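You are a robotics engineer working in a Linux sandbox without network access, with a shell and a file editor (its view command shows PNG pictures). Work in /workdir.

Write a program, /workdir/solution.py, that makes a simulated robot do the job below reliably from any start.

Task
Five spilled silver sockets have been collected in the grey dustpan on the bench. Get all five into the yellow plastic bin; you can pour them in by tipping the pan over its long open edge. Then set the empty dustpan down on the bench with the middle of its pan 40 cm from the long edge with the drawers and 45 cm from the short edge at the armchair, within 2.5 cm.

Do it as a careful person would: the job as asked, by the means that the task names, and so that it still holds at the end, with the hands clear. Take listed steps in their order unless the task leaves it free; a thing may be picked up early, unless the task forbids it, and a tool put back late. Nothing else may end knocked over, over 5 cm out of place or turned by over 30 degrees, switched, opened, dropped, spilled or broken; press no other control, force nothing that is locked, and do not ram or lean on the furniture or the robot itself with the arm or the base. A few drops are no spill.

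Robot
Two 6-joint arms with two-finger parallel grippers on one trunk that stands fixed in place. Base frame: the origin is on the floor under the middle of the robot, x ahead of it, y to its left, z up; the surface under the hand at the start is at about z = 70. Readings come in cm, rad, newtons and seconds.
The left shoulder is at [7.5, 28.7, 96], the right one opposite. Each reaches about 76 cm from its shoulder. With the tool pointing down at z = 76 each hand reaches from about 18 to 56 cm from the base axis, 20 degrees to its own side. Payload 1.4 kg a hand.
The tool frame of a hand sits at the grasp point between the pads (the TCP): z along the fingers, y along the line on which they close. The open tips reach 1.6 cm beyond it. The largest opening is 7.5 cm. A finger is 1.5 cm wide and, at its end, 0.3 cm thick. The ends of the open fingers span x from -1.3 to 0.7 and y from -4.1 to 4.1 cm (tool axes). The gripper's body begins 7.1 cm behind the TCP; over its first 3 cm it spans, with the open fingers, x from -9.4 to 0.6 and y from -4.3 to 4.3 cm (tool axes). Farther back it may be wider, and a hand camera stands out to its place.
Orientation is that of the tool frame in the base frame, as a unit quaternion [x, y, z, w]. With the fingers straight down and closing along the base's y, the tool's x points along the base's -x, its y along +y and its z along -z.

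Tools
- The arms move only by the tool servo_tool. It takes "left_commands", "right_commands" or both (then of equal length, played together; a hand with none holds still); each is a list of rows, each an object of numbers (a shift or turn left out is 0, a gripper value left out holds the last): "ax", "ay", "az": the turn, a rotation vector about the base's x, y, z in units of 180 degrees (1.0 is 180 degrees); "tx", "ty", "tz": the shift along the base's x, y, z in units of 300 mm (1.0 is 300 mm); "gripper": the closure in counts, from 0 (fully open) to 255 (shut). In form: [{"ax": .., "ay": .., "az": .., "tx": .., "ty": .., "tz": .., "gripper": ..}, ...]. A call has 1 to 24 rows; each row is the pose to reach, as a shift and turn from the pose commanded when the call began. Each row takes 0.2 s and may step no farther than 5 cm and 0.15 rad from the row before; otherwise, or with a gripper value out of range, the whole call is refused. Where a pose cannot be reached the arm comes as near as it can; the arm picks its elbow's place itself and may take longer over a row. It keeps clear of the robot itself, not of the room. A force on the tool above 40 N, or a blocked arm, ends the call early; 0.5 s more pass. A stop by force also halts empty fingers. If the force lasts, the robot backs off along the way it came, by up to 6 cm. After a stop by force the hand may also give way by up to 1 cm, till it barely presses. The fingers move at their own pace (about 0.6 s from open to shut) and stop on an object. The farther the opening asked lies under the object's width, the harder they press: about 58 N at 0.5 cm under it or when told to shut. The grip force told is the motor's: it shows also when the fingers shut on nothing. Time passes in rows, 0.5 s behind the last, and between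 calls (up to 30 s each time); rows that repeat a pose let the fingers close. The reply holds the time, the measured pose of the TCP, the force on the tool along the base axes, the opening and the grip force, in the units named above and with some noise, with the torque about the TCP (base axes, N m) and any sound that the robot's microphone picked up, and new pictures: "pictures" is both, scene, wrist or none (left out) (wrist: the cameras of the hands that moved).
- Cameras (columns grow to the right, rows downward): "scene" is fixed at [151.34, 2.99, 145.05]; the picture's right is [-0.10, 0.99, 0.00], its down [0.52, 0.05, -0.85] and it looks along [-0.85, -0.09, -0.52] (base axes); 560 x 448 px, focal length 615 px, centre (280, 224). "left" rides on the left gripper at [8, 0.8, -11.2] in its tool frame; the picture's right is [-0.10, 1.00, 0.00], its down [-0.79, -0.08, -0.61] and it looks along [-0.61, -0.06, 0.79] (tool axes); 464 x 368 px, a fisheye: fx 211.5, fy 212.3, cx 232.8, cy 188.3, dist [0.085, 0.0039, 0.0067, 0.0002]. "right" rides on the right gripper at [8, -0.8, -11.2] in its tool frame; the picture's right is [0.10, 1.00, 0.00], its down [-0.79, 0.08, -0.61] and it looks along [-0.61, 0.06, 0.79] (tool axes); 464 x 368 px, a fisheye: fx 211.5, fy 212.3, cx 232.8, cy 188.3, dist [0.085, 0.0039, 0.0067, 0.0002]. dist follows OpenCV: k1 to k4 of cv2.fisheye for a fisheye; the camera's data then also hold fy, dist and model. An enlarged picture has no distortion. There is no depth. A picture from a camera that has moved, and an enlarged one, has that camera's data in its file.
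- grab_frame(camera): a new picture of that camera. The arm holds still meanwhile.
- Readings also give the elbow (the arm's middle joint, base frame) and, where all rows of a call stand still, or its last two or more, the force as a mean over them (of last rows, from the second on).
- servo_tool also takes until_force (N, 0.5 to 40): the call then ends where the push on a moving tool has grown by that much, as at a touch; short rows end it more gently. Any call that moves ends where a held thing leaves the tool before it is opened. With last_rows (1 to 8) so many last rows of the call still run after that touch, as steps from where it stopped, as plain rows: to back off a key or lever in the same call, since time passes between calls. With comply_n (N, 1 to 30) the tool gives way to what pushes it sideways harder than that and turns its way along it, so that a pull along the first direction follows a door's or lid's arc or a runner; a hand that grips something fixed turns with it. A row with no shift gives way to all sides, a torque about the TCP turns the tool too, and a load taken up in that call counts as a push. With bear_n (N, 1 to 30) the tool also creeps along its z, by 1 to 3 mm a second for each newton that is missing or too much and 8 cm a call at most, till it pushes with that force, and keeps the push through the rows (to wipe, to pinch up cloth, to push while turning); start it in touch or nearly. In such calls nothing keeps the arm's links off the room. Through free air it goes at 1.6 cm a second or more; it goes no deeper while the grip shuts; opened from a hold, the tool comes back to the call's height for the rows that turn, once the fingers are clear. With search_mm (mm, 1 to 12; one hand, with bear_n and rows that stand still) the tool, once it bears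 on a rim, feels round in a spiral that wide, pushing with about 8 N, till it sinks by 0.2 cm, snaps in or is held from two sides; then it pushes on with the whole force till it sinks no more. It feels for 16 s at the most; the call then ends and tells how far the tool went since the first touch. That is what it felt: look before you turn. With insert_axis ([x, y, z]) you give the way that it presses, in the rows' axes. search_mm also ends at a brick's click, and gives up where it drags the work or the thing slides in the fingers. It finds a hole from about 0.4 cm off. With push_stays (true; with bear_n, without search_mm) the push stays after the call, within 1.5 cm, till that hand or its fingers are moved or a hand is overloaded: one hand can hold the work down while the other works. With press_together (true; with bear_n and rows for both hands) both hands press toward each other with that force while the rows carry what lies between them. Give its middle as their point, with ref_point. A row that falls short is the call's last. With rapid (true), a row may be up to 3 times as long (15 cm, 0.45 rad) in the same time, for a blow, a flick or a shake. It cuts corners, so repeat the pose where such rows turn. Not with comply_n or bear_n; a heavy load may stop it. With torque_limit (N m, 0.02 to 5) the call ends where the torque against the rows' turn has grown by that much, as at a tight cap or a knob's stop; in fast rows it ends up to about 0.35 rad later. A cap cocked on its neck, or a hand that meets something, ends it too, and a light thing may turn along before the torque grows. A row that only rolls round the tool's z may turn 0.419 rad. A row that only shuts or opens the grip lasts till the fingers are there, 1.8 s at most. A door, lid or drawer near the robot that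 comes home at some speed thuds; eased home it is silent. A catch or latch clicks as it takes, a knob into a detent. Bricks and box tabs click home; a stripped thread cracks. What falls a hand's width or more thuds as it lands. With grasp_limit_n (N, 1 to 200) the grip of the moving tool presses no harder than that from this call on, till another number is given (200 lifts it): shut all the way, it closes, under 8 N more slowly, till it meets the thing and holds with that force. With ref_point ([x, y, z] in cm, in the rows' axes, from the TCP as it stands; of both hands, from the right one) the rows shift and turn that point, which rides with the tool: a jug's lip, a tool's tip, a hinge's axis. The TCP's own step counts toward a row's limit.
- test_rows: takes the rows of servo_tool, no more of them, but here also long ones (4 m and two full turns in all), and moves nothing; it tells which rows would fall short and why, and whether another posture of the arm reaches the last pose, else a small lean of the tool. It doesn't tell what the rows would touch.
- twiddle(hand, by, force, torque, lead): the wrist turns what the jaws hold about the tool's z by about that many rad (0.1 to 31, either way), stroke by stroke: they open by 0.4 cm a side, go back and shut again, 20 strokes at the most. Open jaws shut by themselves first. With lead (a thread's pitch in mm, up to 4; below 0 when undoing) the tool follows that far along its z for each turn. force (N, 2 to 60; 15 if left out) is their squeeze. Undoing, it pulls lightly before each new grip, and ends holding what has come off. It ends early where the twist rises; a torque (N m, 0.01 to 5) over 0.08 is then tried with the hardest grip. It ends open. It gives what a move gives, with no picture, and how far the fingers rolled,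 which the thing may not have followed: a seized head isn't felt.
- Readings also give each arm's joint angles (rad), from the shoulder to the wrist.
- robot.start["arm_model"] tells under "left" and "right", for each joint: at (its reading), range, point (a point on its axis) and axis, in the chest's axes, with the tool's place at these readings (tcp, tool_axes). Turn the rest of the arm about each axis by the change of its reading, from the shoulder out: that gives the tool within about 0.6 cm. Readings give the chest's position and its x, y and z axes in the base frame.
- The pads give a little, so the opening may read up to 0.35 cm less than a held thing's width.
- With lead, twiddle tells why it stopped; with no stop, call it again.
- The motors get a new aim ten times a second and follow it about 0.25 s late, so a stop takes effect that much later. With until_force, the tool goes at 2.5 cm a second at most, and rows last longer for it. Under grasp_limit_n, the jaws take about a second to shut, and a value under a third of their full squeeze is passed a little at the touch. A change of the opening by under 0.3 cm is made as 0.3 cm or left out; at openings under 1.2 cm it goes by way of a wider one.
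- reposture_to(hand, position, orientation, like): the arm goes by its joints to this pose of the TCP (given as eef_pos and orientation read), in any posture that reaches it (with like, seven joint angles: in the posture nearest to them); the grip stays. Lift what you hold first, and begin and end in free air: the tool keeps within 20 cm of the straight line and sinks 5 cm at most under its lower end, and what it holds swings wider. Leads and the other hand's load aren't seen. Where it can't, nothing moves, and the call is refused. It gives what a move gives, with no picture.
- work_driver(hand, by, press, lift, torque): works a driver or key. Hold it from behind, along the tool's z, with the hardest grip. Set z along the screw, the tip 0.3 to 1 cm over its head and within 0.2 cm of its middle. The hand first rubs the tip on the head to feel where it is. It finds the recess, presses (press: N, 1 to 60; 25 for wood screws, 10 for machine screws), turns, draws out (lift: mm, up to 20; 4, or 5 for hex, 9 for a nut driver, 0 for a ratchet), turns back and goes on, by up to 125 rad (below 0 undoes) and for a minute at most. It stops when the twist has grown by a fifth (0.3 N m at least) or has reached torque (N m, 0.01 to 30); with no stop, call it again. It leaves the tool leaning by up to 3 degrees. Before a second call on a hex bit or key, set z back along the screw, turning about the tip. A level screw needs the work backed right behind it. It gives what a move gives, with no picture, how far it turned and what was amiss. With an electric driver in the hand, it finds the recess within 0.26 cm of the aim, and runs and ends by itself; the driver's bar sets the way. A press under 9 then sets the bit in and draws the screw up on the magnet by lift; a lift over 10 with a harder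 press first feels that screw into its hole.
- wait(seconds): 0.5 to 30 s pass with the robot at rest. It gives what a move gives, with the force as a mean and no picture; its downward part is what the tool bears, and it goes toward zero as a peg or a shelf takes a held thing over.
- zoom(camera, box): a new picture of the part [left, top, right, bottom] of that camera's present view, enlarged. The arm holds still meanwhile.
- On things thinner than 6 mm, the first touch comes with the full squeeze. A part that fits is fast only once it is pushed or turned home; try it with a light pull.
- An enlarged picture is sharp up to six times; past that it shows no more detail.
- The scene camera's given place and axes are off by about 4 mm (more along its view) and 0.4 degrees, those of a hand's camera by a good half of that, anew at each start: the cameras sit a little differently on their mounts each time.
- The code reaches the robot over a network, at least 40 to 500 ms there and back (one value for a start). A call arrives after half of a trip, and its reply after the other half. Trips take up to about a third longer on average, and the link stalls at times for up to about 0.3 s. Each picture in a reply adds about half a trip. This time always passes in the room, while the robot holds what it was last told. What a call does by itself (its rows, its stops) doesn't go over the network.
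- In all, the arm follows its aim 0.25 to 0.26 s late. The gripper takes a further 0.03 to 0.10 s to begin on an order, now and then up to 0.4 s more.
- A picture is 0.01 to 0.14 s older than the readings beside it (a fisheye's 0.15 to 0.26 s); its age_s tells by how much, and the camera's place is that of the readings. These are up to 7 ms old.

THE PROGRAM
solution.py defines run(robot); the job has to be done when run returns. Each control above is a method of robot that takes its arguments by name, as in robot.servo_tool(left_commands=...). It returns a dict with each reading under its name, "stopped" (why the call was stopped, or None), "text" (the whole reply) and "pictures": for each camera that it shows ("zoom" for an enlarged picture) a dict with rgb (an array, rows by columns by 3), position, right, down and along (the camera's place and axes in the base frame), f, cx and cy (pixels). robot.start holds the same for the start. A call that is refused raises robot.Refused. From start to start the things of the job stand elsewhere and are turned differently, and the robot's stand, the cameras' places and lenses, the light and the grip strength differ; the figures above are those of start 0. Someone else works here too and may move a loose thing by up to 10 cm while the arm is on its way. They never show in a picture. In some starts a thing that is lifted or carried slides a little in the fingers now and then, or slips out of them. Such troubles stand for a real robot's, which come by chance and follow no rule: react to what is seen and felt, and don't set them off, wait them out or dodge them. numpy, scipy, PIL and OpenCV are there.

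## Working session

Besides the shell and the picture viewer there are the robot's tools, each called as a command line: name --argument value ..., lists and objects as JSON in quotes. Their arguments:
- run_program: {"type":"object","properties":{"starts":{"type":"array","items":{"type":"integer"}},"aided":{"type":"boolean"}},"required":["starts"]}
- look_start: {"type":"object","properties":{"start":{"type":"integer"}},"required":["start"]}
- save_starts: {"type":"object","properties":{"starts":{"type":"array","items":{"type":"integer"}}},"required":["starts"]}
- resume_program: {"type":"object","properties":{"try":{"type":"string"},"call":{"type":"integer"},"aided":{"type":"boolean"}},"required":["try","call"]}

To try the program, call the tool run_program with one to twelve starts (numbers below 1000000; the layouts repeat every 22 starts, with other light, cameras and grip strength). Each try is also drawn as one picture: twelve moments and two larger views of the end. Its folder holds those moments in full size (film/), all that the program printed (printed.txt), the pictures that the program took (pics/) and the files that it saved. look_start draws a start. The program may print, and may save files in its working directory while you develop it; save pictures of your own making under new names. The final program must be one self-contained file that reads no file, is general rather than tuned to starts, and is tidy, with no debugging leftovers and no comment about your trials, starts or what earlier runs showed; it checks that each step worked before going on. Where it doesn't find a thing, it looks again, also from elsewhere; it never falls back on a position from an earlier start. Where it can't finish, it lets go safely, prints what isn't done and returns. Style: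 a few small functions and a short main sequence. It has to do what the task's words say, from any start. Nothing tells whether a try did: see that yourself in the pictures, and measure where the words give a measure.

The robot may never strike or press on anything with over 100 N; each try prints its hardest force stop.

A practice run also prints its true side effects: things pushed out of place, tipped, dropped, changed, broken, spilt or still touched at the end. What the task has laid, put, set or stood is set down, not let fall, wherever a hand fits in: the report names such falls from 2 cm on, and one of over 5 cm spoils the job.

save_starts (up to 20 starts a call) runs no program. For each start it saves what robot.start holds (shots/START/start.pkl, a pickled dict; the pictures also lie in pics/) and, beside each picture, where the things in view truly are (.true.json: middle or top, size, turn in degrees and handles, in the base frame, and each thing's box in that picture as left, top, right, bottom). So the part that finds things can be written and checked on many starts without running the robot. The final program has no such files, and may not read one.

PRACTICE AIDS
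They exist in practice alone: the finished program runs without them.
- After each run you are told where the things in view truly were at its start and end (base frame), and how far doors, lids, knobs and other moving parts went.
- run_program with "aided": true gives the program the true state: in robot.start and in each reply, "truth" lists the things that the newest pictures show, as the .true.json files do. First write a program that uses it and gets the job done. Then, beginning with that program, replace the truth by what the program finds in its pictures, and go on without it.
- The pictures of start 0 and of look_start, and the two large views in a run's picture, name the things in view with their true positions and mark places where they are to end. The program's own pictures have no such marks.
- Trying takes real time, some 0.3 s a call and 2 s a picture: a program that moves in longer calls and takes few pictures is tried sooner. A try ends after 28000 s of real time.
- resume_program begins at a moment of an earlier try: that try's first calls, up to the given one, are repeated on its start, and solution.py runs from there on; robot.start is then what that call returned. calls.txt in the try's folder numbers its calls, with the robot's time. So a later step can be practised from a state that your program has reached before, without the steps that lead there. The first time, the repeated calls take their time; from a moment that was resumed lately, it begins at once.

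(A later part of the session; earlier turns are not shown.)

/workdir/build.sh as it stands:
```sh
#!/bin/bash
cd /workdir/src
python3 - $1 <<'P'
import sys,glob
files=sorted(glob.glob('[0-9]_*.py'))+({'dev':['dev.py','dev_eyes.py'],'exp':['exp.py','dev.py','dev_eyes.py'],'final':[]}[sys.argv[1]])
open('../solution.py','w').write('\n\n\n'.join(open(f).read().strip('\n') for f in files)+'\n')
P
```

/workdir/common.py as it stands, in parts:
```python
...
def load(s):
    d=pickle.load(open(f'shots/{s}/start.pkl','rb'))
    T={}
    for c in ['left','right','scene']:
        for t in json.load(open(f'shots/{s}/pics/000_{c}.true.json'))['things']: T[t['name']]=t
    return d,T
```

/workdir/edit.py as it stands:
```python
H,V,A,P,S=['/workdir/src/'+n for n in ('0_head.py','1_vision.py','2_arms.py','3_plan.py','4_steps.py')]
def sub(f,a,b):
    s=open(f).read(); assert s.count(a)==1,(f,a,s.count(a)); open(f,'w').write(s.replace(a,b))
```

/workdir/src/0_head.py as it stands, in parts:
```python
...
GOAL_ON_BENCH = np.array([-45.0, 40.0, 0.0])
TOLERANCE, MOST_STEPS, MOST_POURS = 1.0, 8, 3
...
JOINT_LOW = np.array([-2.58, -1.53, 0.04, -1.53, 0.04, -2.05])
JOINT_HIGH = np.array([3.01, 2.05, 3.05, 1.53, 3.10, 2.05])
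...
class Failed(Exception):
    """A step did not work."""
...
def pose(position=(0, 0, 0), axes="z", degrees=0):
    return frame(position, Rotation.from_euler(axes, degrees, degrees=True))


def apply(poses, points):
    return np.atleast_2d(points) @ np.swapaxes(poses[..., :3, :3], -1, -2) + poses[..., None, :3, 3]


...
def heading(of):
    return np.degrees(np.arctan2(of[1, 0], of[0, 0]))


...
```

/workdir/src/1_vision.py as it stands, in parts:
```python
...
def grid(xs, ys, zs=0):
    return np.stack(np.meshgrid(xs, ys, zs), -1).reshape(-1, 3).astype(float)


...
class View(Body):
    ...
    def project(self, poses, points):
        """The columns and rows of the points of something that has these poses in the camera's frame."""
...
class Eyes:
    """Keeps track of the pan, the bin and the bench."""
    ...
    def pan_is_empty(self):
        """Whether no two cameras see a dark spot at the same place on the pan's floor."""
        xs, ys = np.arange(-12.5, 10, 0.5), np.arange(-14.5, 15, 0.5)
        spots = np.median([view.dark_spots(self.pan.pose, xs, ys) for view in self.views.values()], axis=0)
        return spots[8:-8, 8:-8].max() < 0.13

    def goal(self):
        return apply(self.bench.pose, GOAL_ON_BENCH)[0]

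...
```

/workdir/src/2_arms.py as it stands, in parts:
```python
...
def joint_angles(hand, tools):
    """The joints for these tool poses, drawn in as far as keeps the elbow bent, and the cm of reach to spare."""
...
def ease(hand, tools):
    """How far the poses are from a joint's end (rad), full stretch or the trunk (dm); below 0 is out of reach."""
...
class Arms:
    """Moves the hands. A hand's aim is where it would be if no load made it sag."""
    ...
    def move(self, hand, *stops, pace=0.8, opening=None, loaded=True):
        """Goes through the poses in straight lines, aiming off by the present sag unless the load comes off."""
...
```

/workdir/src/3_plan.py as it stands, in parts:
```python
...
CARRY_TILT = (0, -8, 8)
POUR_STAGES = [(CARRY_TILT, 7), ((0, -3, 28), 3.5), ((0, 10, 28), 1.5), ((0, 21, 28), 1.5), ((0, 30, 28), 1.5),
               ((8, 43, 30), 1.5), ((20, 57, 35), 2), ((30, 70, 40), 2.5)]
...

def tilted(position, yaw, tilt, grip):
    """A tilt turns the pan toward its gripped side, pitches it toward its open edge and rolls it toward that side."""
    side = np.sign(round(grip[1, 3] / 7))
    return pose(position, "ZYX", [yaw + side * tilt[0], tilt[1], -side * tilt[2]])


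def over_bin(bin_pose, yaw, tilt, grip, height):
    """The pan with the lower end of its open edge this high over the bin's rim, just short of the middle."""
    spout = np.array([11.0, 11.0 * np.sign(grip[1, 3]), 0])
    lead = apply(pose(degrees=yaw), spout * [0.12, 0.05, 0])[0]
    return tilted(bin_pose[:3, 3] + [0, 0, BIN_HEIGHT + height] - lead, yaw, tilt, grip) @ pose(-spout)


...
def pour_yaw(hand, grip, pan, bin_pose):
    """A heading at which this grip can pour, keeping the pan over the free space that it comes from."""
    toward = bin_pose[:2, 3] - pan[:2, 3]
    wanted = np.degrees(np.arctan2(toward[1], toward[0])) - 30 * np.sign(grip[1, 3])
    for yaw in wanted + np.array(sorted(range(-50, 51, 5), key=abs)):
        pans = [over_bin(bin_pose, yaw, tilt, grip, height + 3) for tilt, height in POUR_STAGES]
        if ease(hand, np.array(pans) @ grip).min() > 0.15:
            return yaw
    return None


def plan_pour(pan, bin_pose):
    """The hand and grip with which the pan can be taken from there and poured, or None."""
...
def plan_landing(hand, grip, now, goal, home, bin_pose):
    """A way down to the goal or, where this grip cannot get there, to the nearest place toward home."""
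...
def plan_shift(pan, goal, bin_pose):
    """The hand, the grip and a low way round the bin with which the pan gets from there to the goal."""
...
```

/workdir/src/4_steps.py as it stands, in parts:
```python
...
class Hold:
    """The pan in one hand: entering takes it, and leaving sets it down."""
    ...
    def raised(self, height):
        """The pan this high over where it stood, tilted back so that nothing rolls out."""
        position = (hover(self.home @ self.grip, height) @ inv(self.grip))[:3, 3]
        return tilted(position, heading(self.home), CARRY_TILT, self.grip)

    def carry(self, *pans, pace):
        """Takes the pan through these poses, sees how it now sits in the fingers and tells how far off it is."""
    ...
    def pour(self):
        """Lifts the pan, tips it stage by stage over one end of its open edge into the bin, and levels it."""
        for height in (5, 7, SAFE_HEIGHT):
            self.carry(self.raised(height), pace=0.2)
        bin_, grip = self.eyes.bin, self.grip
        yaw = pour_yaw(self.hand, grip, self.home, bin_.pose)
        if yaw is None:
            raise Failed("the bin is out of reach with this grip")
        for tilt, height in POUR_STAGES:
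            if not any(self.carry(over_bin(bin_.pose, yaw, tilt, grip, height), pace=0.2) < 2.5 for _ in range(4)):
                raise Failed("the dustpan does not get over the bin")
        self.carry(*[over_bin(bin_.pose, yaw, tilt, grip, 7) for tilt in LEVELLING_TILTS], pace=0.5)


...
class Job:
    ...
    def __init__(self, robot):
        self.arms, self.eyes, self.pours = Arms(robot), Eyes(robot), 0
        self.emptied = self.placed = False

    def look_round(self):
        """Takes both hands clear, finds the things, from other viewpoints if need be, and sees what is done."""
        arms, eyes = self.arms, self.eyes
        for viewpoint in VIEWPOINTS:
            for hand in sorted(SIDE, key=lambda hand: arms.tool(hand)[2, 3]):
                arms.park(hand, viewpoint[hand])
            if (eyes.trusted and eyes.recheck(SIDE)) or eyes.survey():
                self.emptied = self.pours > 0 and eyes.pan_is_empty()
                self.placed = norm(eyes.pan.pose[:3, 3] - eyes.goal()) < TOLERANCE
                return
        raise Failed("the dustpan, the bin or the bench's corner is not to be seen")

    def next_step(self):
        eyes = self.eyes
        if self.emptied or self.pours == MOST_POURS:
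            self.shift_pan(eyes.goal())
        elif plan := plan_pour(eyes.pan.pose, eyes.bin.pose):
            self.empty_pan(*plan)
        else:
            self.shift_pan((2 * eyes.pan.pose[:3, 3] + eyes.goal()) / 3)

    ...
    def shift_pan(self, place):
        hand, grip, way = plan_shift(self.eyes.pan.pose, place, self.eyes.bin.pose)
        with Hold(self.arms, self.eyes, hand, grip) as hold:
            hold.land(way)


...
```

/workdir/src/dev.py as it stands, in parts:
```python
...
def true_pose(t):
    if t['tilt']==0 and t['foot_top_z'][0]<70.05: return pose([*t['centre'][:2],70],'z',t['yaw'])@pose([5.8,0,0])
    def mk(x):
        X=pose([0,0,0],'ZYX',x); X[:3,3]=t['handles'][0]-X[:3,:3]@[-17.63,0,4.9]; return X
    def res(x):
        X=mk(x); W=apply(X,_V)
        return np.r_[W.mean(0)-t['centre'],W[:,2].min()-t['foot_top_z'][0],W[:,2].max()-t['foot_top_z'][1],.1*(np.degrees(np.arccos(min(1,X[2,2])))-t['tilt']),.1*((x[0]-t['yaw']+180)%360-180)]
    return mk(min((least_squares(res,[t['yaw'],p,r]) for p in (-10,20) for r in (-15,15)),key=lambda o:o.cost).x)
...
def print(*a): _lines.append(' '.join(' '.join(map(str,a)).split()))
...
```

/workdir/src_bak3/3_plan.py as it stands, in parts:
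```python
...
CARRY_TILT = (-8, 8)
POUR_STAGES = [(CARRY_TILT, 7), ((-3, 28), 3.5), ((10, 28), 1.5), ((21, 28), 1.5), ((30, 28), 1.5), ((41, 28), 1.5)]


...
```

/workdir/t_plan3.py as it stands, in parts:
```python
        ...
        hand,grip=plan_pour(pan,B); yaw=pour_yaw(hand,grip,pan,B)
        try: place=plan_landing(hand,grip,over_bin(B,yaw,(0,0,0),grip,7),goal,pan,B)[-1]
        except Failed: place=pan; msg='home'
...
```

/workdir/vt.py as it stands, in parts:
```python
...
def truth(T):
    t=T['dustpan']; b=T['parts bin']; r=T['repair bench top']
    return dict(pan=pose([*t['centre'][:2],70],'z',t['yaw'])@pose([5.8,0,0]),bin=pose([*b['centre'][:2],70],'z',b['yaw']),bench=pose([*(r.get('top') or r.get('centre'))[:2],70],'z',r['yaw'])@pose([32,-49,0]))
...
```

resume_program --try "017_start95" --call 69 --aided true

```text
start 95: the program ran to its end; ended at 106 s after 9 calls; force stops 0; side effects: dustpan tipped; dustpan is still touched; picture: runs/021_start95/film.png
truly, at the start (base frame, cm): 19 mm socket middle [43.1, 10.6, 71.8], turned -45.0 degrees; parts bin middle [61.9, -15.4, 76.2], turned -85.0 degrees; 17 mm socket middle [48.8, 10.6, 71.8], turned -45.0 degrees; 13 mm socket middle [43.1, 16.3, 71.7], turned -45.0 degrees; 10 mm socket middle [43.1, 5.0, 71.8], turned -45.0 degrees; 8 mm socket middle [37.5, 10.6, 71.7], turned -45.0 degrees; dustpan middle [40.4, 13.3, 73.2], turned -45.0 degrees; repair bench top top [82.7, 14.9, 70.0], turned -45.0 degrees; lever paddle middle [22.0, 36.2, 70.7], turned -45.0 degrees; worn castor middle [57.6, 40.2, 122.9], turned -45.0 degrees; third castor wheel middle [28.7, 55.1, 124.5], turned to -0.0 degrees (shut 0.0, open 360.0); worn castor wheel middle [57.9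, 39.9, 124.5], turned to -0.0 degrees (shut 0.0, open 360.0); steel parts dish middle [7.1, 35.4, 72.1], turned -45.0 degrees; tool drawer middle [21.4, 30.5, 59.1], slid to 0.0 (shut 0.0, open 33.0)
truly, at the end (base frame, cm): parts bin middle [62.0, -15.5, 76.2], turned -85.0 degrees; dustpan middle [58.3, -3.8, 102.6], turned -23.0 degrees; repair bench top top [82.7, 14.9, 70.0], turned -45.0 degrees; castor middle [28.4, 55.4, 122.9], turned -45.0 degrees; third castor wheel middle [28.7, 55.1, 124.5], turned to -0.0 degrees (shut 0.0, open 360.0); lever paddle middle [22.0, 36.2, 70.7], turned -45.0 degrees; worn castor middle [57.6, 40.2, 122.9], turned -45.0 degrees; spray bottle trigger middle [89.1, -19.2, 92.5], turned to -0.0 degrees (shut 0.0, open 20.0); worn castor wheel middle [57.9, 39.9, 124.5], turned to -0.0 degrees (shut 0.0, open 360.0); steel parts dish middle [7.1, 35.4, 72.1], turned -45.0 degrees; parts drawer middle [59.2, -7.2, 59.1], slid to 0.0 (shut 0.0, open 33.0)
truly, parts that move: third castor wheel turns from 0 (shut) to 360 (open) degrees: -0 at the start, -0 to -0 on the way, -0 at the end; worn castor wheel turns from 0 (shut) to 360 (open) degrees: -0 at the start, -0 to -0 on the way, -0 at the end; tool drawer slides from 0 (shut) to 330 (open) mm: 0 at the start, 0 to 0 on the way, 0 at the end; spray bottle trigger turns from 0 (shut) to 20 (open) degrees: -0 at the start, -0 to -0 on the way, -0 at the end; parts drawer slides from 0 (shut) to 330 (open) mm: 0 at the start, 0 to 0 on the way, 0 at the end
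[60.7 -3.4 95.4][-23.3  41.7  27.2] 10:[  5.6 -11.1   1.4] 13:[ -0.7 -11.    1.7] 17:[  2.9 -10.8   1.4] 19:[  1.5 -10.7   1.6] 8:[ -2.6 -11.1   1.7]
[52.3 -0.5 91.5][-17.3 -16.7  22.8] 10:[  0.7 -11.1   1.2] 13:[ -7.3 -11.    1.7] 17:[ -3.5 -10.8   1.4] 19:[ -2.6 -10.7   1.6] 8:[ -7.  -11.    1.8]
[53.9 -0.4 91.4][-22.2 -29.3  26.5] 10:[ -0.7 -11.    1.2] 13:[ -7.3 -11.1   1.7] 17:[ -3.5 -10.8   1.5] 19:[ -3.5 -10.9   3.5] 8:[ -7.7 -11.1   4.7]
[55.8 -1.4 92.4][-24.1   8.4  31.7] 10:[ -0.8 -11.1   1.2] 13:[ -7.3 -11.    1.7] 17:[ -3.6 -10.8   1.4] 19:[ -5.  -10.7   1.6] 8:[ -9.2 -11.1   1.8]
[61.4 -3.3 96.8][-23.2  39.9  32.4] 10:[ 29.3 -13.9  -1.7] 13:[ 23.8 -11.1  -8.8] 17:[ 24.9 -15.9  -4.5] 19:[ 20.1 -23.2  -4.5] 8:[ 27.8 -15.3  -2.3]
```

```bash
cd /workdir && cp src_bak3/3_plan.py src_bak3/4_steps.py src/ && sed -i 's/(0,0,0),grip,7/grip,0,0,7/' t_plan3.py t_plan4.py && cat > e1.py <<'E'
from edit import *
sub(P,'''POUR_STAGES = [(CARRY_TILT, 7), ((-3, 28), 3.5), ((10, 28), 1.5), ((21, 28), 1.5), ((30, 28), 1.5), ((41, 28), 1.5)]
''','''
# Moves over the bin, through (pitch, roll, height). A slow socket catches on the step of the pan's lip, so
# the sockets are gathered in a back corner and tipped out in one sweep, and this is done twice.
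GATHER, AIM, LEVEL = [(-26, 28, 10)], [(10, 28, 1.5)], [(20, 20, 7), (0, 0, 7)]
SWEEP = [(pitch, 28, 1.5) for pitch in (20, 30, 41)]
POUR_MOVES = [[(*CARRY_TILT, 7)]] + [GATHER, AIM, SWEEP, LEVEL] * 2
''')
sub(P,'''def tilted(position, yaw, tilt, grip):
    """The pan pitched toward its open edge and rolled toward the side at which it is gripped."""
    return pose(position, "ZYX", [yaw, tilt[0], -np.sign(round(grip[1, 3] / 7)) * tilt[1]])


def over_bin(bin_pose, yaw, tilt, grip, height):''','''def tilted(position, yaw, grip, pitch, roll):
    """The pan pitched toward its open edge and rolled toward the side at which it is gripped."""
    return pose(position, "ZYX", [yaw, pitch, -np.sign(round(grip[1, 3] / 7)) * roll])


def over_bin(bin_pose, yaw, grip, pitch, roll, height):''')
sub(P,"- lead, yaw, tilt, grip)","- lead, yaw, grip, pitch, roll)")
sub(P,"pans = [over_bin(bin_pose, yaw, tilt, grip, height + 3) for tilt, height in POUR_STAGES]","pans = [over_bin(bin_pose, yaw, grip, *stage) for stage in np.vstack(POUR_MOVES) + [0, 0, 3]]")
sub(S,"heading(self.home), CARRY_TILT, self.grip)","heading(self.home), self.grip, *CARRY_TILT)")
sub(S,'''tips it stage by stage over one end''','''tips it over one end''')
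sub(S,'''        for tilt, height in POUR_STAGES:
            if not any(self.carry(over_bin(bin_.pose, yaw, tilt, grip, height), pace=0.2) < 2.5 for _ in range(4)):
                raise Failed("the dustpan does not get over the bin")
        self.carry(*[over_bin(bin_.pose, yaw, tilt, grip, 7) for tilt in ((20, 20), (0, 0))], pace=0.5)
''','''        for move in POUR_MOVES:
            for stages in [move] + [move[-1:]] * 3:
                if self.carry(*[over_bin(bin_.pose, yaw, grip, *stage) for stage in stages], pace=0.3) < 2.5:
                    break
            else:
                raise Failed("the dustpan does not get over the bin")
''')
E
python3 e1.py
cat > t_plan4.py <<'E'
exec(open('/workdir/vt.py').read()); exec(open('src/2_arms.py').read()+'\n'+open('src/3_plan.py').read())
for s in range(22):
    d,T=load(s); G=truth(T); pan,B,bench=G['pan'],G['bin'],G['bench']; goal=apply(bench,GOAL_ON_BENCH)[0]
    hand,grip=plan_pour(pan,B); yaw=pour_yaw(hand,grip,pan,B); way=plan_landing(hand,grip,over_bin(B,yaw,grip,0,0,7),goal,pan,B); place=way[-1]
    Q=joint_angles(hand,np.array([over_bin(B,yaw,grip,*t) for t in np.vstack(POUR_MOVES)+[0,0,3]])@grip)
    h,g,w=plan_shift(place,goal,B)
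    again=[plan_pour(X,B) for X in (place,w[-1])]
    print(s,hand,round(yaw),'pour spare',Q[1].min().round(1),np.minimum(Q[0]-JOINT_LOW,JOINT_HIGH-Q[0]).min().round(2),'short',norm(place[:3,3]-goal).round(1),round(heading(place)),'|',h,g[:2,3],round(heading(w[-1])),ease(h,np.array(w)@g).min().round(2),'again',[a and (a[0],a[1][1,3].item(),round(pour_yaw(*a,place,B))) for a in again],goal[:2].round())
E
python3 t_plan4.py
```

```text
0 right -25 pour spare 6.4 0.29 short 0.0 -30 | left [-15.5   0. ] -30 1.24 again [None, None] [64. 14.]
1 right -24 pour spare 5.9 0.29 short 0.0 -30 | left [-15.5   0. ] -30 1.24 again [None, None] [64. 14.]
2 right -24 pour spare 10.4 0.34 short 0.0 -30 | left [-15.5   0. ] -30 1.24 again [None, None] [64. 14.]
3 right -29 pour spare 12.9 0.4 short 2.0 -30 | left [-15.5   0. ] -30 0.95 again [('right', -7.0, -69), None] [67. 11.]
4 right -26 pour spare 8.1 0.32 short 2.0 -45 | left [-15.5   0. ] -45 0.68 again [None, None] [67. 11.]
5 right -22 pour spare 0.7 0.26 short 2.0 -45 | left [-15.5   0. ] -45 0.68 again [None, None] [67. 11.]
6 right -25 pour spare 9.4 0.33 short 0.0 -30 | left [-15.5   0. ] -30 1.24 again [None, None] [64. 14.]
7 right -25 pour spare 8.3 0.41 short 6.0 -40 | left [-15.5   0. ] -40 0.82 again [None, None] [67. 18.]
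8 right -30 pour spare 11.4 0.37 short 2.0 -45 | left [-15.5   0. ] -45 0.68 again [None, None] [67. 11.]
9 right -28 pour spare 3.4 0.27 short 2.0 -45 | left [-15.5   0. ] -45 0.68 again [None, None] [67. 11.]
10 right -27 pour spare 7.7 0.31 short 2.0 -45 | left [-15.5   0. ] -45 0.68 again [None, None] [67. 11.]
11 right -27 pour spare 10.0 0.48 short 24.2 -40 | left [-15.5   0. ] -40 0.46 again [('right', -7.0, -27), None] [71. 14.]
12 right -30 pour spare 12.8 0.36 short 0.0 -30 | left [-15.5   0. ] -30 1.24 again [None, None] [64. 14.]
13 right -33 pour spare 3.4 0.31 short 2.0 -40 | left [-15.5   0. ] -40 0.38 again [None, None] [71.  7.]
14 right -33 pour spare 11.7 0.54 short 12.1 -50 | left [-15.5   0. ] -50 0.61 again [('right', -7.0, -59), None] [71. 14.]
15 right -29 pour spare 11.0 0.36 short 2.0 -45 | left [-15.5   0. ] -45 0.68 again [None, None] [67. 11.]
16 right -25 pour spare 11.5 0.36 short 0.0 -30 | left [-15.5   0. ] -30 1.24 again [None, None] [64. 14.]
17 right -29 pour spare 8.8 0.43 short 8.1 -45 | left [-15.5   0. ] -45 0.8 again [None, None] [71. 14.]
18 right -31 pour spare 10.8 0.35 short 2.0 -45 | left [-15.5   0. ] -45 0.68 again [None, None] [67. 11.]
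19 left -73 pour spare 3.7 0.2 short 0.0 -90 | left [-10.1  -7. ] -90 0.57 again [('left', -7.0, -121), ('left', -7.0, -121)] [70.  5.]
20 right -21 pour spare 5.3 0.29 short 8.0 -65 | left [-15.5   0. ] -65 0.36 again [('right', -7.0, -54), None] [67. 11.]
21 right -25 pour spare 7.0 0.31 short 2.0 -45 | left [-15.5   0. ] -45 0.68 again [None, None] [67. 11.]
```

```bash
cd /workdir && cat > e1.py <<'E'
from edit import *
sub(S,'''        self.arms, self.eyes, self.pours = Arms(robot), Eyes(robot), 0
''','''        self.arms, self.eyes, self.pours, self.pan_places = Arms(robot), Eyes(robot), 0, []
''')
sub(S,'''                self.emptied = self.pours > 0 and eyes.pan_is_empty()
                self.placed = norm(eyes.pan.pose[:3, 3] - eyes.goal()) < TOLERANCE
''','''                self.pan_places.append(eyes.pan.pose[:3, 3])
                self.emptied = self.pours > 0 and eyes.pan_is_empty()
                self.placed = norm(self.pan_places[-1] - eyes.goal()) < TOLERANCE
''')
sub(S,'''    def next_step(self):
''','''    def next_step(self):
        """Pours or places; a pan that no hand can pour from where it stands goes between its first place and the goal."""
''')
sub(S,"self.shift_pan((2 * eyes.pan.pose[:3, 3] + eyes.goal()) / 3)","self.shift_pan((self.pan_places[0] + self.pan_places[-1] + eyes.goal()) / 3)")
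E
python3 e1.py; cp src/exp.py src/exp_drop.txt; cat > src/exp.py <<'E'
_pour=Hold.pour
_cut=[]
def _short_pour(s):
    global POUR_MOVES
    if _cut: return _pour(s)
    full=POUR_MOVES; _cut.append(1)
    POUR_MOVES=[full[0],[(-3,28,3.5)],AIM,[(16,28,1.5)],[(19,28,1.5)],[(22,28,1.5)],[(5,24,5),(0,0,7)]]
    try: _pour(s)
    finally: POUR_MOVES=full
Hold.pour=_short_pour
_is_empty=Eyes.pan_is_empty
def _true_empty(s):
    for c,v in s.views.items():
        u,w=v.project(inv(v.pose)@s.pan.pose,grid([-13,12],[-15,15],[0,4])); H,W=v.rgb.shape[:2]
        s.robot.zoom(camera=c,box=[int(max(u.min(),0)),int(max(w.min(),0)),int(min(u.max(),W)),int(min(w.max(),H))])
    T=s.robot.T; S=np.array([apply(inv(true_pose(T['dustpan'])),x['centre'])[0] for n,x in T.items() if 'mm socket' in n])
    left=S[(np.abs(S[:,:2])<[11,12]).all(1)]; print('L98 left',left.round(1).tolist())
    return len(left)==0
Eyes.pan_is_empty=_true_empty
E
./build.sh exp
```

```text
(no output)
```

run_program --starts '[95,63,66,75,69,82,74,58,77,55]' --aided true

```text
start 95: the program ran to its end; ended at 251 s after 205 calls; force stops 0; side effects: none; picture: runs/022_start95/film.png
truly, at the start (base frame, cm): 19 mm socket middle [43.1, 10.6, 71.8], turned -45.0 degrees; parts bin middle [61.9, -15.4, 76.2], turned -85.0 degrees; 17 mm socket middle [48.8, 10.6, 71.8], turned -45.0 degrees; 13 mm socket middle [43.1, 16.3, 71.7], turned -45.0 degrees; 10 mm socket middle [43.1, 5.0, 71.8], turned -45.0 degrees; 8 mm socket middle [37.5, 10.6, 71.7], turned -45.0 degrees; dustpan middle [40.4, 13.3, 73.2], turned -45.0 degrees; repair bench top top [82.7, 14.9, 70.0], turned -45.0 degrees; lever paddle middle [22.0, 36.2, 70.7], turned -45.0 degrees; worn castor middle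 [57.6, 40.2, 122.9], turned -45.0 degrees; third castor wheel middle [28.7, 55.1, 124.5], turned to -0.0 degrees (shut 0.0, open 360.0); worn castor wheel middle [57.9, 39.9, 124.5], turned to -0.0 degrees (shut 0.0, open 360.0); steel parts dish middle [7.1, 35.4, 72.1], turned -45.0 degrees; tool drawer middle [21.4, 30.5, 59.1], slid to 0.0 (shut 0.0, open 33.0)
truly, at the end (base frame, cm): parts bin middle [62.0, -15.5, 76.2], turned -85.0 degrees; 10 mm socket middle [67.2, -19.5, 71.8], turned 180.0 degrees; 8 mm socket middle [62.6, -18.2, 71.2], turned -50.0 degrees; dustpan middle [63.0, 21.3, 73.2], turned -35.0 degrees; repair bench top top [82.7, 14.9, 70.0], turned -45.0 degrees; third castor wheel middle [28.7, 55.1, 124.5], turned to -0.0 degrees (shut 0.0, open 360.0); lever paddle middle [22.0, 36.2, 70.7], turned -45.0 degrees; worn castor middle [57.6, 40.2, 122.9], turned -45.0 degrees; worn castor wheel middle [57.9, 39.9, 124.5], turned to -0.0 degrees (shut 0.0, open 360.0); steel parts dish middle [7.1, 35.4, 72.1], turned -45.0 degrees
truly, parts that move: third castor wheel turns from 0 (shut) to 360 (open) degrees: -0 at the start, -0 to -0 on the way, -0 at the end; worn castor wheel turns from 0 (shut) to 360 (open) degrees: -0 at the start, -0 to -0 on the way, -0 at the end; tool drawer slides from 0 (shut) to 330 (open) mm: 0 at the start, 0 to 0 on the way, 0 at the end; parts drawer slides from 0 (shut) to 330 (open) mm: 0 at the start, 0 to 0 on the way, 0 at the end; spray bottle trigger turns from 0 (shut) to 20 (open) degrees: -0 at the start, -0 to -0 on the way, -0 at the end; spare castor wheel turns from 0 (shut) to 360 (open) degrees: -0 at the start, -0 to -0 on the way, -0 at the end; gas lift socket turns from 0 (shut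) to 12 (open) degrees: -0 at the start, -0 to -0 on the way, -0 at the end

start 63: the program ran to its end; ended at 80 s after 67 calls; force stops 0; side effects: none; picture: runs/022_start63/film.png
truly, at the start (base frame, cm): 19 mm socket middle [48.0, 17.0, 71.8], turned -90.0 degrees; parts bin middle [42.0, -10.6, 76.2], turned 62.0 degrees; 17 mm socket middle [52.0, 13.0, 71.8], turned -90.0 degrees; 13 mm socket middle [52.0, 21.0, 71.7], turned -90.0 degrees; 10 mm socket middle [44.0, 13.0, 71.8], turned -90.0 degrees; 8 mm socket middle [44.0, 21.0, 71.7], turned -90.0 degrees; dustpan middle [48.0, 20.8, 73.2], turned -90.0 degrees; repair bench top top [79.0, -8.0, 70.0], turned -90.0 degrees; lever paddle middle [51.2, 50.0, 70.7], turned -90.0 degrees
truly, at the end (base frame, cm): 19 mm socket middle [39.1, -15.2, 71.5], turned -124.0 degrees; parts bin middle [42.0, -10.6, 76.2], turned 62.0 degrees; 17 mm socket middle [47.7, -19.2, 71.4], turned 175.0 degrees; 13 mm socket middle [43.9, -17.9, 71.2], turned 76.0 degrees; 10 mm socket middle [50.0, -15.8, 71.2], turned 72.0 degrees; 8 mm socket middle [39.5, -15.8, 73.5], turned -138.0 degrees; dustpan middle [70.3, 10.9, 73.2], turned -89.0 degrees; repair bench top top [79.0, -8.0, 70.0], turned -90.0 degrees; spray bottle trigger middle [59.4, -36.6, 92.5], turned to -0.0 degrees (shut 0.0, open 20.0)
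truly, parts that move: spray bottle trigger turns from 0 (shut) to 20 (open) degrees: -0 at the start, -0 to -0 on the way, -0 at the end; tool drawer slides from 0 (shut) to 330 (open) mm: 0 at the start, 0 to 0 on the way, 0 at the end; parts drawer slides from 0 (shut) to 330 (open) mm: 0 at the start, 0 to 0 on the way, 0 at the end; worn castor wheel turns from 0 (shut) to 360 (open) degrees: -0 at the start, -0 to -0 on the way, -0 at the end

start 66: the program ran to its end; ended at 237 s after 174 calls; force stops 0; side effects: none; picture: runs/022_start66/film.png
truly, at the start (base frame, cm): 19 mm socket middle [39.6, 7.1, 71.8], turned -45.0 degrees; parts bin middle [61.7, -24.2, 76.2], turned 4.0 degrees; 17 mm socket middle [45.2, 7.1, 71.8], turned -45.0 degrees; 13 mm socket middle [39.6, 12.7, 71.7], turned -45.0 degrees; 10 mm socket middle [39.6, 1.4, 71.8], turned -45.0 degrees; 8 mm socket middle [33.9, 7.1, 71.7], turned -45.0 degrees; dustpan middle [36.9, 9.7, 73.2], turned -45.0 degrees; repair bench top top [79.2, 11.3, 70.0], turned -45.0 degrees; lever paddle middle [18.5, 32.6, 70.7], turned -45.0 degrees; worn castor middle [54.1, 36.6, 122.9], turned -45.0 degrees; worn castor wheel middle [54.3, 36.4, 124.5], turned to -0.0 degrees (shut 0.0, open 360.0); steel parts dish middle [3.5, 31.8, 72.1], turned -45.0 degrees; tool drawer middle [17.9, 26.9, 59.1], slid to 0.0 (shut 0.0, open 33.0)
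truly, at the end (base frame, cm): parts bin middle [61.7, -24.3, 76.2], turned 4.0 degrees; dustpan middle [58.9, 17.4, 73.2], turned -25.0 degrees; repair bench top top [79.2, 11.3, 70.0], turned -45.0 degrees; worn castor middle [54.1, 36.6, 122.9], turned -45.0 degrees; worn castor wheel middle [54.3, 36.4, 124.5], turned to -0.0 degrees (shut 0.0, open 360.0); lever paddle middle [18.5, 32.6, 70.7], turned -45.0 degrees; steel parts dish middle [3.5, 31.8, 72.1], turned -45.0 degrees
truly, parts that move: worn castor wheel turns from 0 (shut) to 360 (open) degrees: -0 at the start, -0 to -0 on the way, -0 at the end; tool drawer slides from 0 (shut) to 330 (open) mm: 0 at the start, 0 to 0 on the way, 0 at the end; parts drawer slides from 0 (shut) to 330 (open) mm: 0 at the start, 0 to 0 on the way, 0 at the end; third castor wheel turns from 0 (shut) to 360 (open) degrees: -0 at the start, -0 to -0 on the way, -0 at the end; spray bottle trigger turns from 0 (shut) to 20 (open) degrees: -0 at the start, -0 to -0 on the way, -0 at the end; raised staple slides from 0 (shut) to 4 (open) mm: 0 at the start, 0 to 0 on the way, 0 at the end; spare castor wheel turns from 0 (shut) to 360 (open) degrees: -0 at the start, -0 to -0 on the way, -0 at the end

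start 75: the program ran to its end; ended at 248 s after 205 calls; force stops 0; side effects: none; picture: runs/022_start75/film.png
truly, at the start (base frame, cm): 19 mm socket middle [43.1, 3.6, 71.8], turned -45.0 degrees; parts bin middle [63.9, -29.3, 76.2], turned 127.0 degrees; 17 mm socket middle [48.8, 3.6, 71.8], turned -45.0 degrees; 13 mm socket middle [43.1, 9.2, 71.7], turned -45.0 degrees; 10 mm socket middle [43.1, -2.1, 71.8], turned -45.0 degrees; 8 mm socket middle [37.5, 3.6, 71.7], turned -45.0 degrees; dustpan middle [40.5, 6.2, 73.2], turned -45.0 degrees; repair bench top top [82.7, 7.8, 70.0], turned -45.0 degrees; lever paddle middle [22.0, 29.1, 70.7], turned -45.0 degrees; steel parts dish middle [7.1, 28.3, 72.1], turned -45.0 degrees; castor middle [28.4, 48.3, 122.9], turned -45.0 degrees; third castor wheel middle [28.7, 48.0, 124.5], turned to -0.0 degrees (shut 0.0, open 360.0); tool drawer middle [21.4, 23.4, 59.1], slid to 0.0 (shut 0.0, open 33.0); worn castor middle [57.6, 33.1, 122.9], turned -45.0 degrees
truly, at the end (base frame, cm): parts bin middle [63.9, -29.4, 76.2], turned 127.0 degrees; 8 mm socket middle [69.3, -32.7, 71.3], turned -54.0 degrees; dustpan middle [63.2, 14.3, 73.2], turned -41.0 degrees; repair bench top top [82.7, 7.8, 70.0], turned -45.0 degrees; castor middle [28.4, 48.3, 122.9], turned -45.0 degrees; third castor wheel middle [28.7, 48.0, 124.5], turned to -0.0 degrees (shut 0.0, open 360.0); lever paddle middle [22.0, 29.1, 70.7], turned -45.0 degrees; worn castor middle [57.6, 33.1, 122.9], turned -45.0 degrees; worn castor wheel middle [57.9, 32.9, 124.5], turned to -0.0 degrees (shut 0.0, open 360.0); steel parts dish middle [7.1, 28.3, 72.1], turned -45.0 degrees; sponge middle [10.6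, 46.0, 71.6]
truly, parts that move: third castor wheel turns from 0 (shut) to 360 (open) degrees: -0 at the start, -0 to -0 on the way, -0 at the end; tool drawer slides from 0 (shut) to 330 (open) mm: 0 at the start, 0 to 0 on the way, 0 at the end; worn castor wheel turns from 0 (shut) to 360 (open) degrees: -0 at the start, -0 to -0 on the way, -0 at the end; parts drawer slides from 0 (shut) to 330 (open) mm: 0 at the start, 0 to 0 on the way, 0 at the end; gas lift column slides from 0 (shut) to 100 (open) mm: 69.2 at the start, 69.2 to 69.2 on the way, 69.2 at the end; gas lift socket turns from 0 (shut) to 12 (open) degrees: -0 at the start, -0 to -0 on the way, -0 at the end; spray bottle trigger turns from 0 (shut) to 20 (open) degrees: -0 at the start, -0 to -0 on the way, -0 at the end; spare castor wheel turns from 0 (shut) to 360 (open) degrees: -0 at the start, -0 to -0 on the way, -0 at the end

start 69: the program ran to its end; ended at 164 s after 134 calls; force stops 0; side effects: none; picture: runs/022_start69/film.png
truly, at the start (base frame, cm): 19 mm socket middle [43.1, 3.5, 71.8], turned -45.0 degrees; parts bin middle [58.1, -20.4, 76.2], turned 142.0 degrees; 17 mm socket middle [48.8, 3.5, 71.8], turned -45.0 degrees; 13 mm socket middle [43.1, 9.2, 71.7], turned -45.0 degrees; 10 mm socket middle [43.1, -2.1, 71.8], turned -45.0 degrees; 8 mm socket middle [37.5, 3.5, 71.7], turned -45.0 degrees; dustpan middle [40.5, 6.2, 73.2], turned -45.0 degrees; repair bench top top [82.7, 7.8, 70.0], turned -45.0 degrees; lever paddle middle [22.0, 29.1, 70.7], turned -45.0 degrees; steel parts dish middle [7.1, 28.3, 72.1], turned -45.0 degrees; worn castor middle [57.6, 33.1, 122.9], turned -45.0 degrees; worn castor wheel middle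 [57.9, 32.8, 124.5], turned to -0.0 degrees (shut 0.0, open 360.0); tool drawer middle [21.4, 23.4, 59.1], slid to 0.0 (shut 0.0, open 33.0)
truly, at the end (base frame, cm): 19 mm socket middle [59.2, -14.9, 71.5], turned -20.0 degrees; parts bin middle [58.2, -20.5, 76.2], turned 142.0 degrees; 10 mm socket middle [60.1, -24.2, 71.3], turned 34.0 degrees; 8 mm socket middle [65.0, -19.8, 71.2], turned 111.0 degrees; dustpan middle [63.4, 13.2, 73.2], turned -33.0 degrees; repair bench top top [82.7, 7.8, 70.0], turned -45.0 degrees; third castor wheel middle [28.7, 48.0, 124.5], turned to -0.0 degrees (shut 0.0, open 360.0); lever paddle middle [22.0, 29.1, 70.7], turned -45.0 degrees; worn castor middle [57.6, 33.1, 122.9], turned -45.0 degrees; worn castor wheel middle [57.9, 32.8, 124.5], turned to -0.0 degrees (shut 0.0, open 360.0); steel parts dish middle [7.1, 28.3, 72.1], turned -45.0 degrees; sponge middle [10.6, 46.0, 71.6]
truly, parts that move: worn castor wheel turns from 0 (shut) to 360 (open) degrees: -0 at the start, -0 to -0 on the way, -0 at the end; tool drawer slides from 0 (shut) to 330 (open) mm: 0 at the start, 0 to 0 on the way, 0 at the end; third castor wheel turns from 0 (shut) to 360 (open) degrees: -0 at the start, -0 to -0 on the way, -0 at the end; parts drawer slides from 0 (shut) to 330 (open) mm: 0 at the start, 0 to 0 on the way, 0 at the end

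start 82: the program ran to its end; ended at 90 s after 67 calls; force stops 0; side effects: none; picture: runs/022_start82/film.png
truly, at the start (base frame, cm): 19 mm socket middle [39.6, 7.1, 71.8], turned -45.0 degrees; parts bin middle [58.4, -19.2, 76.2], turned 29.0 degrees; 17 mm socket middle [45.2, 7.1, 71.8], turned -45.0 degrees; 13 mm socket middle [39.6, 12.7, 71.7], turned -45.0 degrees; 10 mm socket middle [39.6, 1.4, 71.8], turned -45.0 degrees; 8 mm socket middle [33.9, 7.1, 71.7], turned -45.0 degrees; dustpan middle [36.9, 9.7, 73.2], turned -45.0 degrees; repair bench top top [79.2, 11.3, 70.0], turned -45.0 degrees; lever paddle middle [18.5, 32.6, 70.7], turned -45.0 degrees; worn castor middle [54.1, 36.6, 122.9], turned -45.0 degrees; steel parts dish middle [3.5, 31.8, 72.1], turned -45.0 degrees; tool drawer middle [17.9, 26.9, 59.1], slid to 0.0 (shut 0.0, open 33.0)
truly, at the end (base frame, cm): 19 mm socket middle [57.6, -28.6, 71.5], turned 163.0 degrees; parts bin middle [58.4, -19.3, 76.2], turned 29.0 degrees; 10 mm socket middle [62.2, -27.0, 71.2], turned 176.0 degrees; 8 mm socket middle [60.1, -21.0, 71.3], turned 138.0 degrees; dustpan middle [57.6, 17.3, 73.2], turned -30.0 degrees; repair bench top top [79.2, 11.3, 70.0], turned -45.0 degrees; worn castor middle [54.1, 36.6, 122.9], turned -45.0 degrees; lever paddle middle [18.5, 32.6, 70.7], turned -45.0 degrees; worn castor wheel middle [54.3, 36.4, 124.5], turned to -0.0 degrees (shut 0.0, open 360.0); steel parts dish middle [3.5, 31.8, 72.1], turned -45.0 degrees
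truly, parts that move: tool drawer slides from 0 (shut) to 330 (open) mm: 0 at the start, 0 to 0 on the way, 0 at the end; worn castor wheel turns from 0 (shut) to 360 (open) degrees: -0 at the start, -0 to -0 on the way, -0 at the end; parts drawer slides from 0 (shut) to 330 (open) mm: 0 at the start, 0 to 0 on the way, 0 at the end; third castor wheel turns from 0 (shut) to 360 (open) degrees: -0 at the start, -0 to -0 on the way, -0 at the end

start 74: the program ran to its end; ended at 141 s after 102 calls; force stops 0; side effects: none; picture: runs/022_start74/film.png
truly, at the start (base frame, cm): 19 mm socket middle [43.1, 3.5, 71.8], turned -45.0 degrees; parts bin middle [59.3, -23.4, 76.2], turned -136.0 degrees; 17 mm socket middle [48.8, 3.5, 71.8], turned -45.0 degrees; 13 mm socket middle [43.1, 9.2, 71.7], turned -45.0 degrees; 10 mm socket middle [43.1, -2.1, 71.8], turned -45.0 degrees; 8 mm socket middle [37.5, 3.5, 71.7], turned -45.0 degrees; dustpan middle [40.5, 6.2, 73.2], turned -45.0 degrees; repair bench top top [82.7, 7.8, 70.0], turned -45.0 degrees; lever paddle middle [22.0, 29.1, 70.7], turned -45.0 degrees; steel parts dish middle [7.1, 28.3, 72.1], turned -45.0 degrees; worn castor middle [57.6, 33.1, 122.9], turned -45.0 degrees; worn castor wheel middle [57.9, 32.8, 124.5], turned to -0.0 degrees (shut 0.0, open 360.0); tool drawer middle [21.4, 23.4, 59.1], slid to 0.0 (shut 0.0, open 33.0)
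truly, at the end (base frame, cm): parts bin middle [59.3, -23.4, 76.2], turned -136.0 degrees; 8 mm socket middle [64.6, -29.8, 71.2], turned 147.0 degrees; dustpan middle [63.4, 13.7, 73.2], turned -37.0 degrees; repair bench top top [82.7, 7.8, 70.0], turned -45.0 degrees; third castor wheel middle [28.7, 48.0, 124.5], turned to -0.0 degrees (shut 0.0, open 360.0); worn castor middle [57.6, 33.1, 122.9], turned -45.0 degrees; worn castor wheel middle [57.9, 32.8, 124.5], turned to -0.0 degrees (shut 0.0, open 360.0); lever paddle middle [22.0, 29.1, 70.7], turned -45.0 degrees; steel parts dish middle [7.1, 28.3, 72.1], turned -45.0 degrees
truly, parts that move: worn castor wheel turns from 0 (shut) to 360 (open) degrees: -0 at the start, -0 to -0 on the way, -0 at the end; tool drawer slides from 0 (shut) to 330 (open) mm: 0 at the start, 0 to 0 on the way, 0 at the end; third castor wheel turns from 0 (shut) to 360 (open) degrees: -0 at the start, -0 to -0 on the way, -0 at the end; parts drawer slides from 0 (shut) to 330 (open) mm: 0 at the start, 0 to 0 on the way, 0 at the end; gas lift socket turns from 0 (shut) to 12 (open) degrees: -0 at the start, -0 to -0 on the way, -0 at the end

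start 58: the program ran to its end; ended at 117 s after 102 calls; force stops 0; side effects: none; picture: runs/022_start58/film.png
truly, at the start (base frame, cm): 19 mm socket middle [46.7, 7.1, 71.8], turned -45.0 degrees; parts bin middle [59.7, -17.3, 76.2], turned -62.0 degrees; 17 mm socket middle [52.3, 7.1, 71.8], turned -45.0 degrees; 13 mm socket middle [46.7, 12.7, 71.7], turned -45.0 degrees; 10 mm socket middle [46.7, 1.4, 71.8], turned -45.0 degrees; 8 mm socket middle [41.0, 7.1, 71.7], turned -45.0 degrees; dustpan middle [44.0, 9.7, 73.2], turned -45.0 degrees; repair bench top top [86.3, 11.3, 70.0], turned -45.0 degrees; lever paddle middle [25.6, 32.6, 70.7], turned -45.0 degrees; steel parts dish middle [10.6, 31.8, 72.1], turned -45.0 degrees; worn castor middle [61.2, 36.6, 122.9], turned -45.0 degrees; worn castor wheel middle [61.4, 36.4, 124.5], turned to -0.0 degrees (shut 0.0, open 360.0); tool drawer middle [25.0, 26.9, 59.1], slid to 0.0 (shut 0.0, open 33.0)
truly, at the end (base frame, cm): parts bin middle [59.7, -17.4, 76.2], turned -62.0 degrees; 17 mm socket middle [61.0, -23.3, 71.8], turned 148.0 degrees; 13 mm socket middle [67.5, -19.2, 71.2], turned 6.0 degrees; 10 mm socket middle [60.3, -18.7, 71.2], turned -87.0 degrees; 8 mm socket middle [59.0, -15.7, 71.2], turned 73.0 degrees; dustpan middle [68.0, 19.1, 73.2], turned -56.0 degrees; repair bench top top [86.3, 11.3, 70.0], turned -45.0 degrees; castor middle [32.0, 51.8, 122.9], turned -45.0 degrees; third castor wheel middle [32.2, 51.6, 124.5], turned to -0.0 degrees (shut 0.0, open 360.0); lever paddle middle [25.6, 32.6, 70.7], turned -45.0 degrees; steel parts dish middle [10.6, 31.8, 72.1], turned -45.0 degrees; worn castor middle [61.2, 36.6, 122.9],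 turned -45.0 degrees; worn castor wheel middle [61.4, 36.4, 124.5], turned to -0.0 degrees (shut 0.0, open 360.0)
truly, parts that move: worn castor wheel turns from 0 (shut) to 360 (open) degrees: -0 at the start, -0 to -0 on the way, -0 at the end; tool drawer slides from 0 (shut) to 330 (open) mm: 0 at the start, 0 to 0 on the way, 0 at the end; third castor wheel turns from 0 (shut) to 360 (open) degrees: -0 at the start, -0 to -0 on the way, -0 at the end; parts drawer slides from 0 (shut) to 330 (open) mm: 0 at the start, 0 to 0 on the way, 0 at the end; gas lift socket turns from 0 (shut) to 12 (open) degrees: -0 at the start, -0 to -0 on the way, -0 at the end; gas lift column slides from 0 (shut) to 100 (open) mm: 69.3 at the start, 69.3 to 69.3 on the way, 69.3 at the end

start 77: the program ran to its end; ended at 224 s after 170 calls; force stops 0; side effects: none; picture: runs/022_start77/film.png
truly, at the start (base frame, cm): 19 mm socket middle [46.7, 7.1, 71.8], turned -45.0 degrees; parts bin middle [60.6, -13.3, 76.2], turned -40.0 degrees; 17 mm socket middle [52.3, 7.1, 71.8], turned -45.0 degrees; 13 mm socket middle [46.7, 12.8, 71.7], turned -45.0 degrees; 10 mm socket middle [46.7, 1.4, 71.8], turned -45.0 degrees; 8 mm socket middle [41.0, 7.1, 71.7], turned -45.0 degrees; dustpan middle [44.0, 9.8, 73.2], turned -45.0 degrees; repair bench top top [86.3, 11.3, 70.0], turned -45.0 degrees; lever paddle middle [25.5, 32.6, 70.7], turned -45.0 degrees; steel parts dish middle [10.6, 31.8, 72.1], turned -45.0 degrees; tool drawer middle [25.0, 27.0, 59.1], slid to 0.0 (shut 0.0, open 33.0)
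truly, at the end (base frame, cm): 19 mm socket middle [58.2, -14.8, 71.5], turned 126.0 degrees; parts bin middle [60.7, -13.4, 76.2], turned -40.0 degrees; 17 mm socket middle [61.6, -20.1, 71.4], turned 128.0 degrees; 13 mm socket middle [66.0, -14.2, 71.2], turned 7.0 degrees; 10 mm socket middle [67.4, -12.5, 71.2], turned 20.0 degrees; 8 mm socket middle [63.5, -12.1, 71.2], turned -11.0 degrees; dustpan middle [65.7, 17.5, 73.2], turned -36.0 degrees; repair bench top top [86.3, 11.3, 70.0], turned -45.0 degrees; castor middle [31.9, 51.8, 122.9], turned -45.0 degrees; third castor wheel middle [32.2, 51.6, 124.5], turned to -0.0 degrees (shut 0.0, open 360.0); lever paddle middle [25.5, 32.6, 70.7], turned -45.0 degrees; steel parts dish middle [10.6, 31.8, 72.1], turned -45.0 degrees; sponge middle [14.1, 49.5, 71.6]; worn castor middle [61.2, 36.6, 122.9], turned -45.0 degrees; worn castor wheel middle [61.4, 36.4, 124.5], turned to -0.0 degrees (shut 0.0, open 360.0)
truly, parts that move: tool drawer slides from 0 (shut) to 330 (open) mm: 0 at the start, 0 to 0 on the way, 0 at the end; third castor wheel turns from 0 (shut) to 360 (open) degrees: -0 at the start, -0 to -0 on the way, -0 at the end; worn castor wheel turns from 0 (shut) to 360 (open) degrees: -0 at the start, -0 to -0 on the way, -0 at the end; parts drawer slides from 0 (shut) to 330 (open) mm: 0 at the start, 0 to 0 on the way, 0 at the end; gas lift socket turns from 0 (shut) to 12 (open) degrees: -0 at the start, -0 to -0 on the way, -0 at the end

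start 55: the program ran to its end; ended at 230 s after 190 calls; force stops 0; side effects: none; picture: runs/022_start55/film.png
truly, at the start (base frame, cm): 19 mm socket middle [46.7, 7.1, 71.8], turned -45.0 degrees; parts bin middle [60.6, -13.3, 76.2], turned -40.0 degrees; 17 mm socket middle [52.3, 7.1, 71.8], turned -45.0 degrees; 13 mm socket middle [46.7, 12.8, 71.7], turned -45.0 degrees; 10 mm socket middle [46.7, 1.4, 71.8], turned -45.0 degrees; 8 mm socket middle [41.0, 7.1, 71.7], turned -45.0 degrees; dustpan middle [44.0, 9.8, 73.2], turned -45.0 degrees; repair bench top top [86.3, 11.3, 70.0], turned -45.0 degrees; lever paddle middle [25.5, 32.6, 70.7], turned -45.0 degrees; steel parts dish middle [10.6, 31.8, 72.1], turned -45.0 degrees; castor middle [31.9, 51.8, 122.9], turned -45.0 degrees; third castor wheel middle [32.2, 51.6, 124.5], turned to -0.0 degrees (shut 0.0, open 360.0); worn castor middle [61.2, 36.6, 122.9], turned -45.0 degrees; tool drawer middle [25.0, 27.0, 59.1], slid to 0.0 (shut 0.0, open 33.0); worn castor wheel middle [61.4, 36.4, 124.5], turned to -0.0 degrees (shut 0.0, open 360.0)
truly, at the end (base frame, cm): parts bin middle [60.7, -13.4, 76.2], turned -40.0 degrees; 17 mm socket middle [64.3, -13.8, 71.4], turned -90.0 degrees; 10 mm socket middle [66.2, -10.9, 71.2], turned 98.0 degrees; 8 mm socket middle [59.7, -17.2, 71.2], turned 38.0 degrees; dustpan middle [66.2, 16.8, 73.2], turned -32.0 degrees; repair bench top top [86.3, 11.3, 70.0], turned -45.0 degrees; castor middle [31.9, 51.8, 122.9], turned -45.0 degrees; third castor wheel middle [32.2, 51.6, 124.5], turned to -0.0 degrees (shut 0.0, open 360.0); lever paddle middle [25.5, 32.6, 70.7], turned -45.0 degrees; steel parts dish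 middle [10.6, 31.8, 72.1], turned -45.0 degrees; worn castor middle [61.2, 36.6, 122.9], turned -45.0 degrees; sponge middle [14.1, 49.5, 71.6]; worn castor wheel middle [61.4, 36.4, 124.5], turned to -0.0 degrees (shut 0.0, open 360.0)
truly, parts that move: third castor wheel turns from 0 (shut) to 360 (open) degrees: -0 at the start, -0 to -0 on the way, -0 at the end; tool drawer slides from 0 (shut) to 330 (open) mm: 0 at the start, 0 to 0 on the way, 0 at the end; worn castor wheel turns from 0 (shut) to 360 (open) degrees: -0 at the start, -0 to -0 on the way, -0 at the end; parts drawer slides from 0 (shut) to 330 (open) mm: 0 at the start, 0 to 0 on the way, 0 at the end; gas lift socket turns from 0 (shut) to 12 (open) degrees: -0 at the start, -0 to -0 on the way, -0 at the end
```

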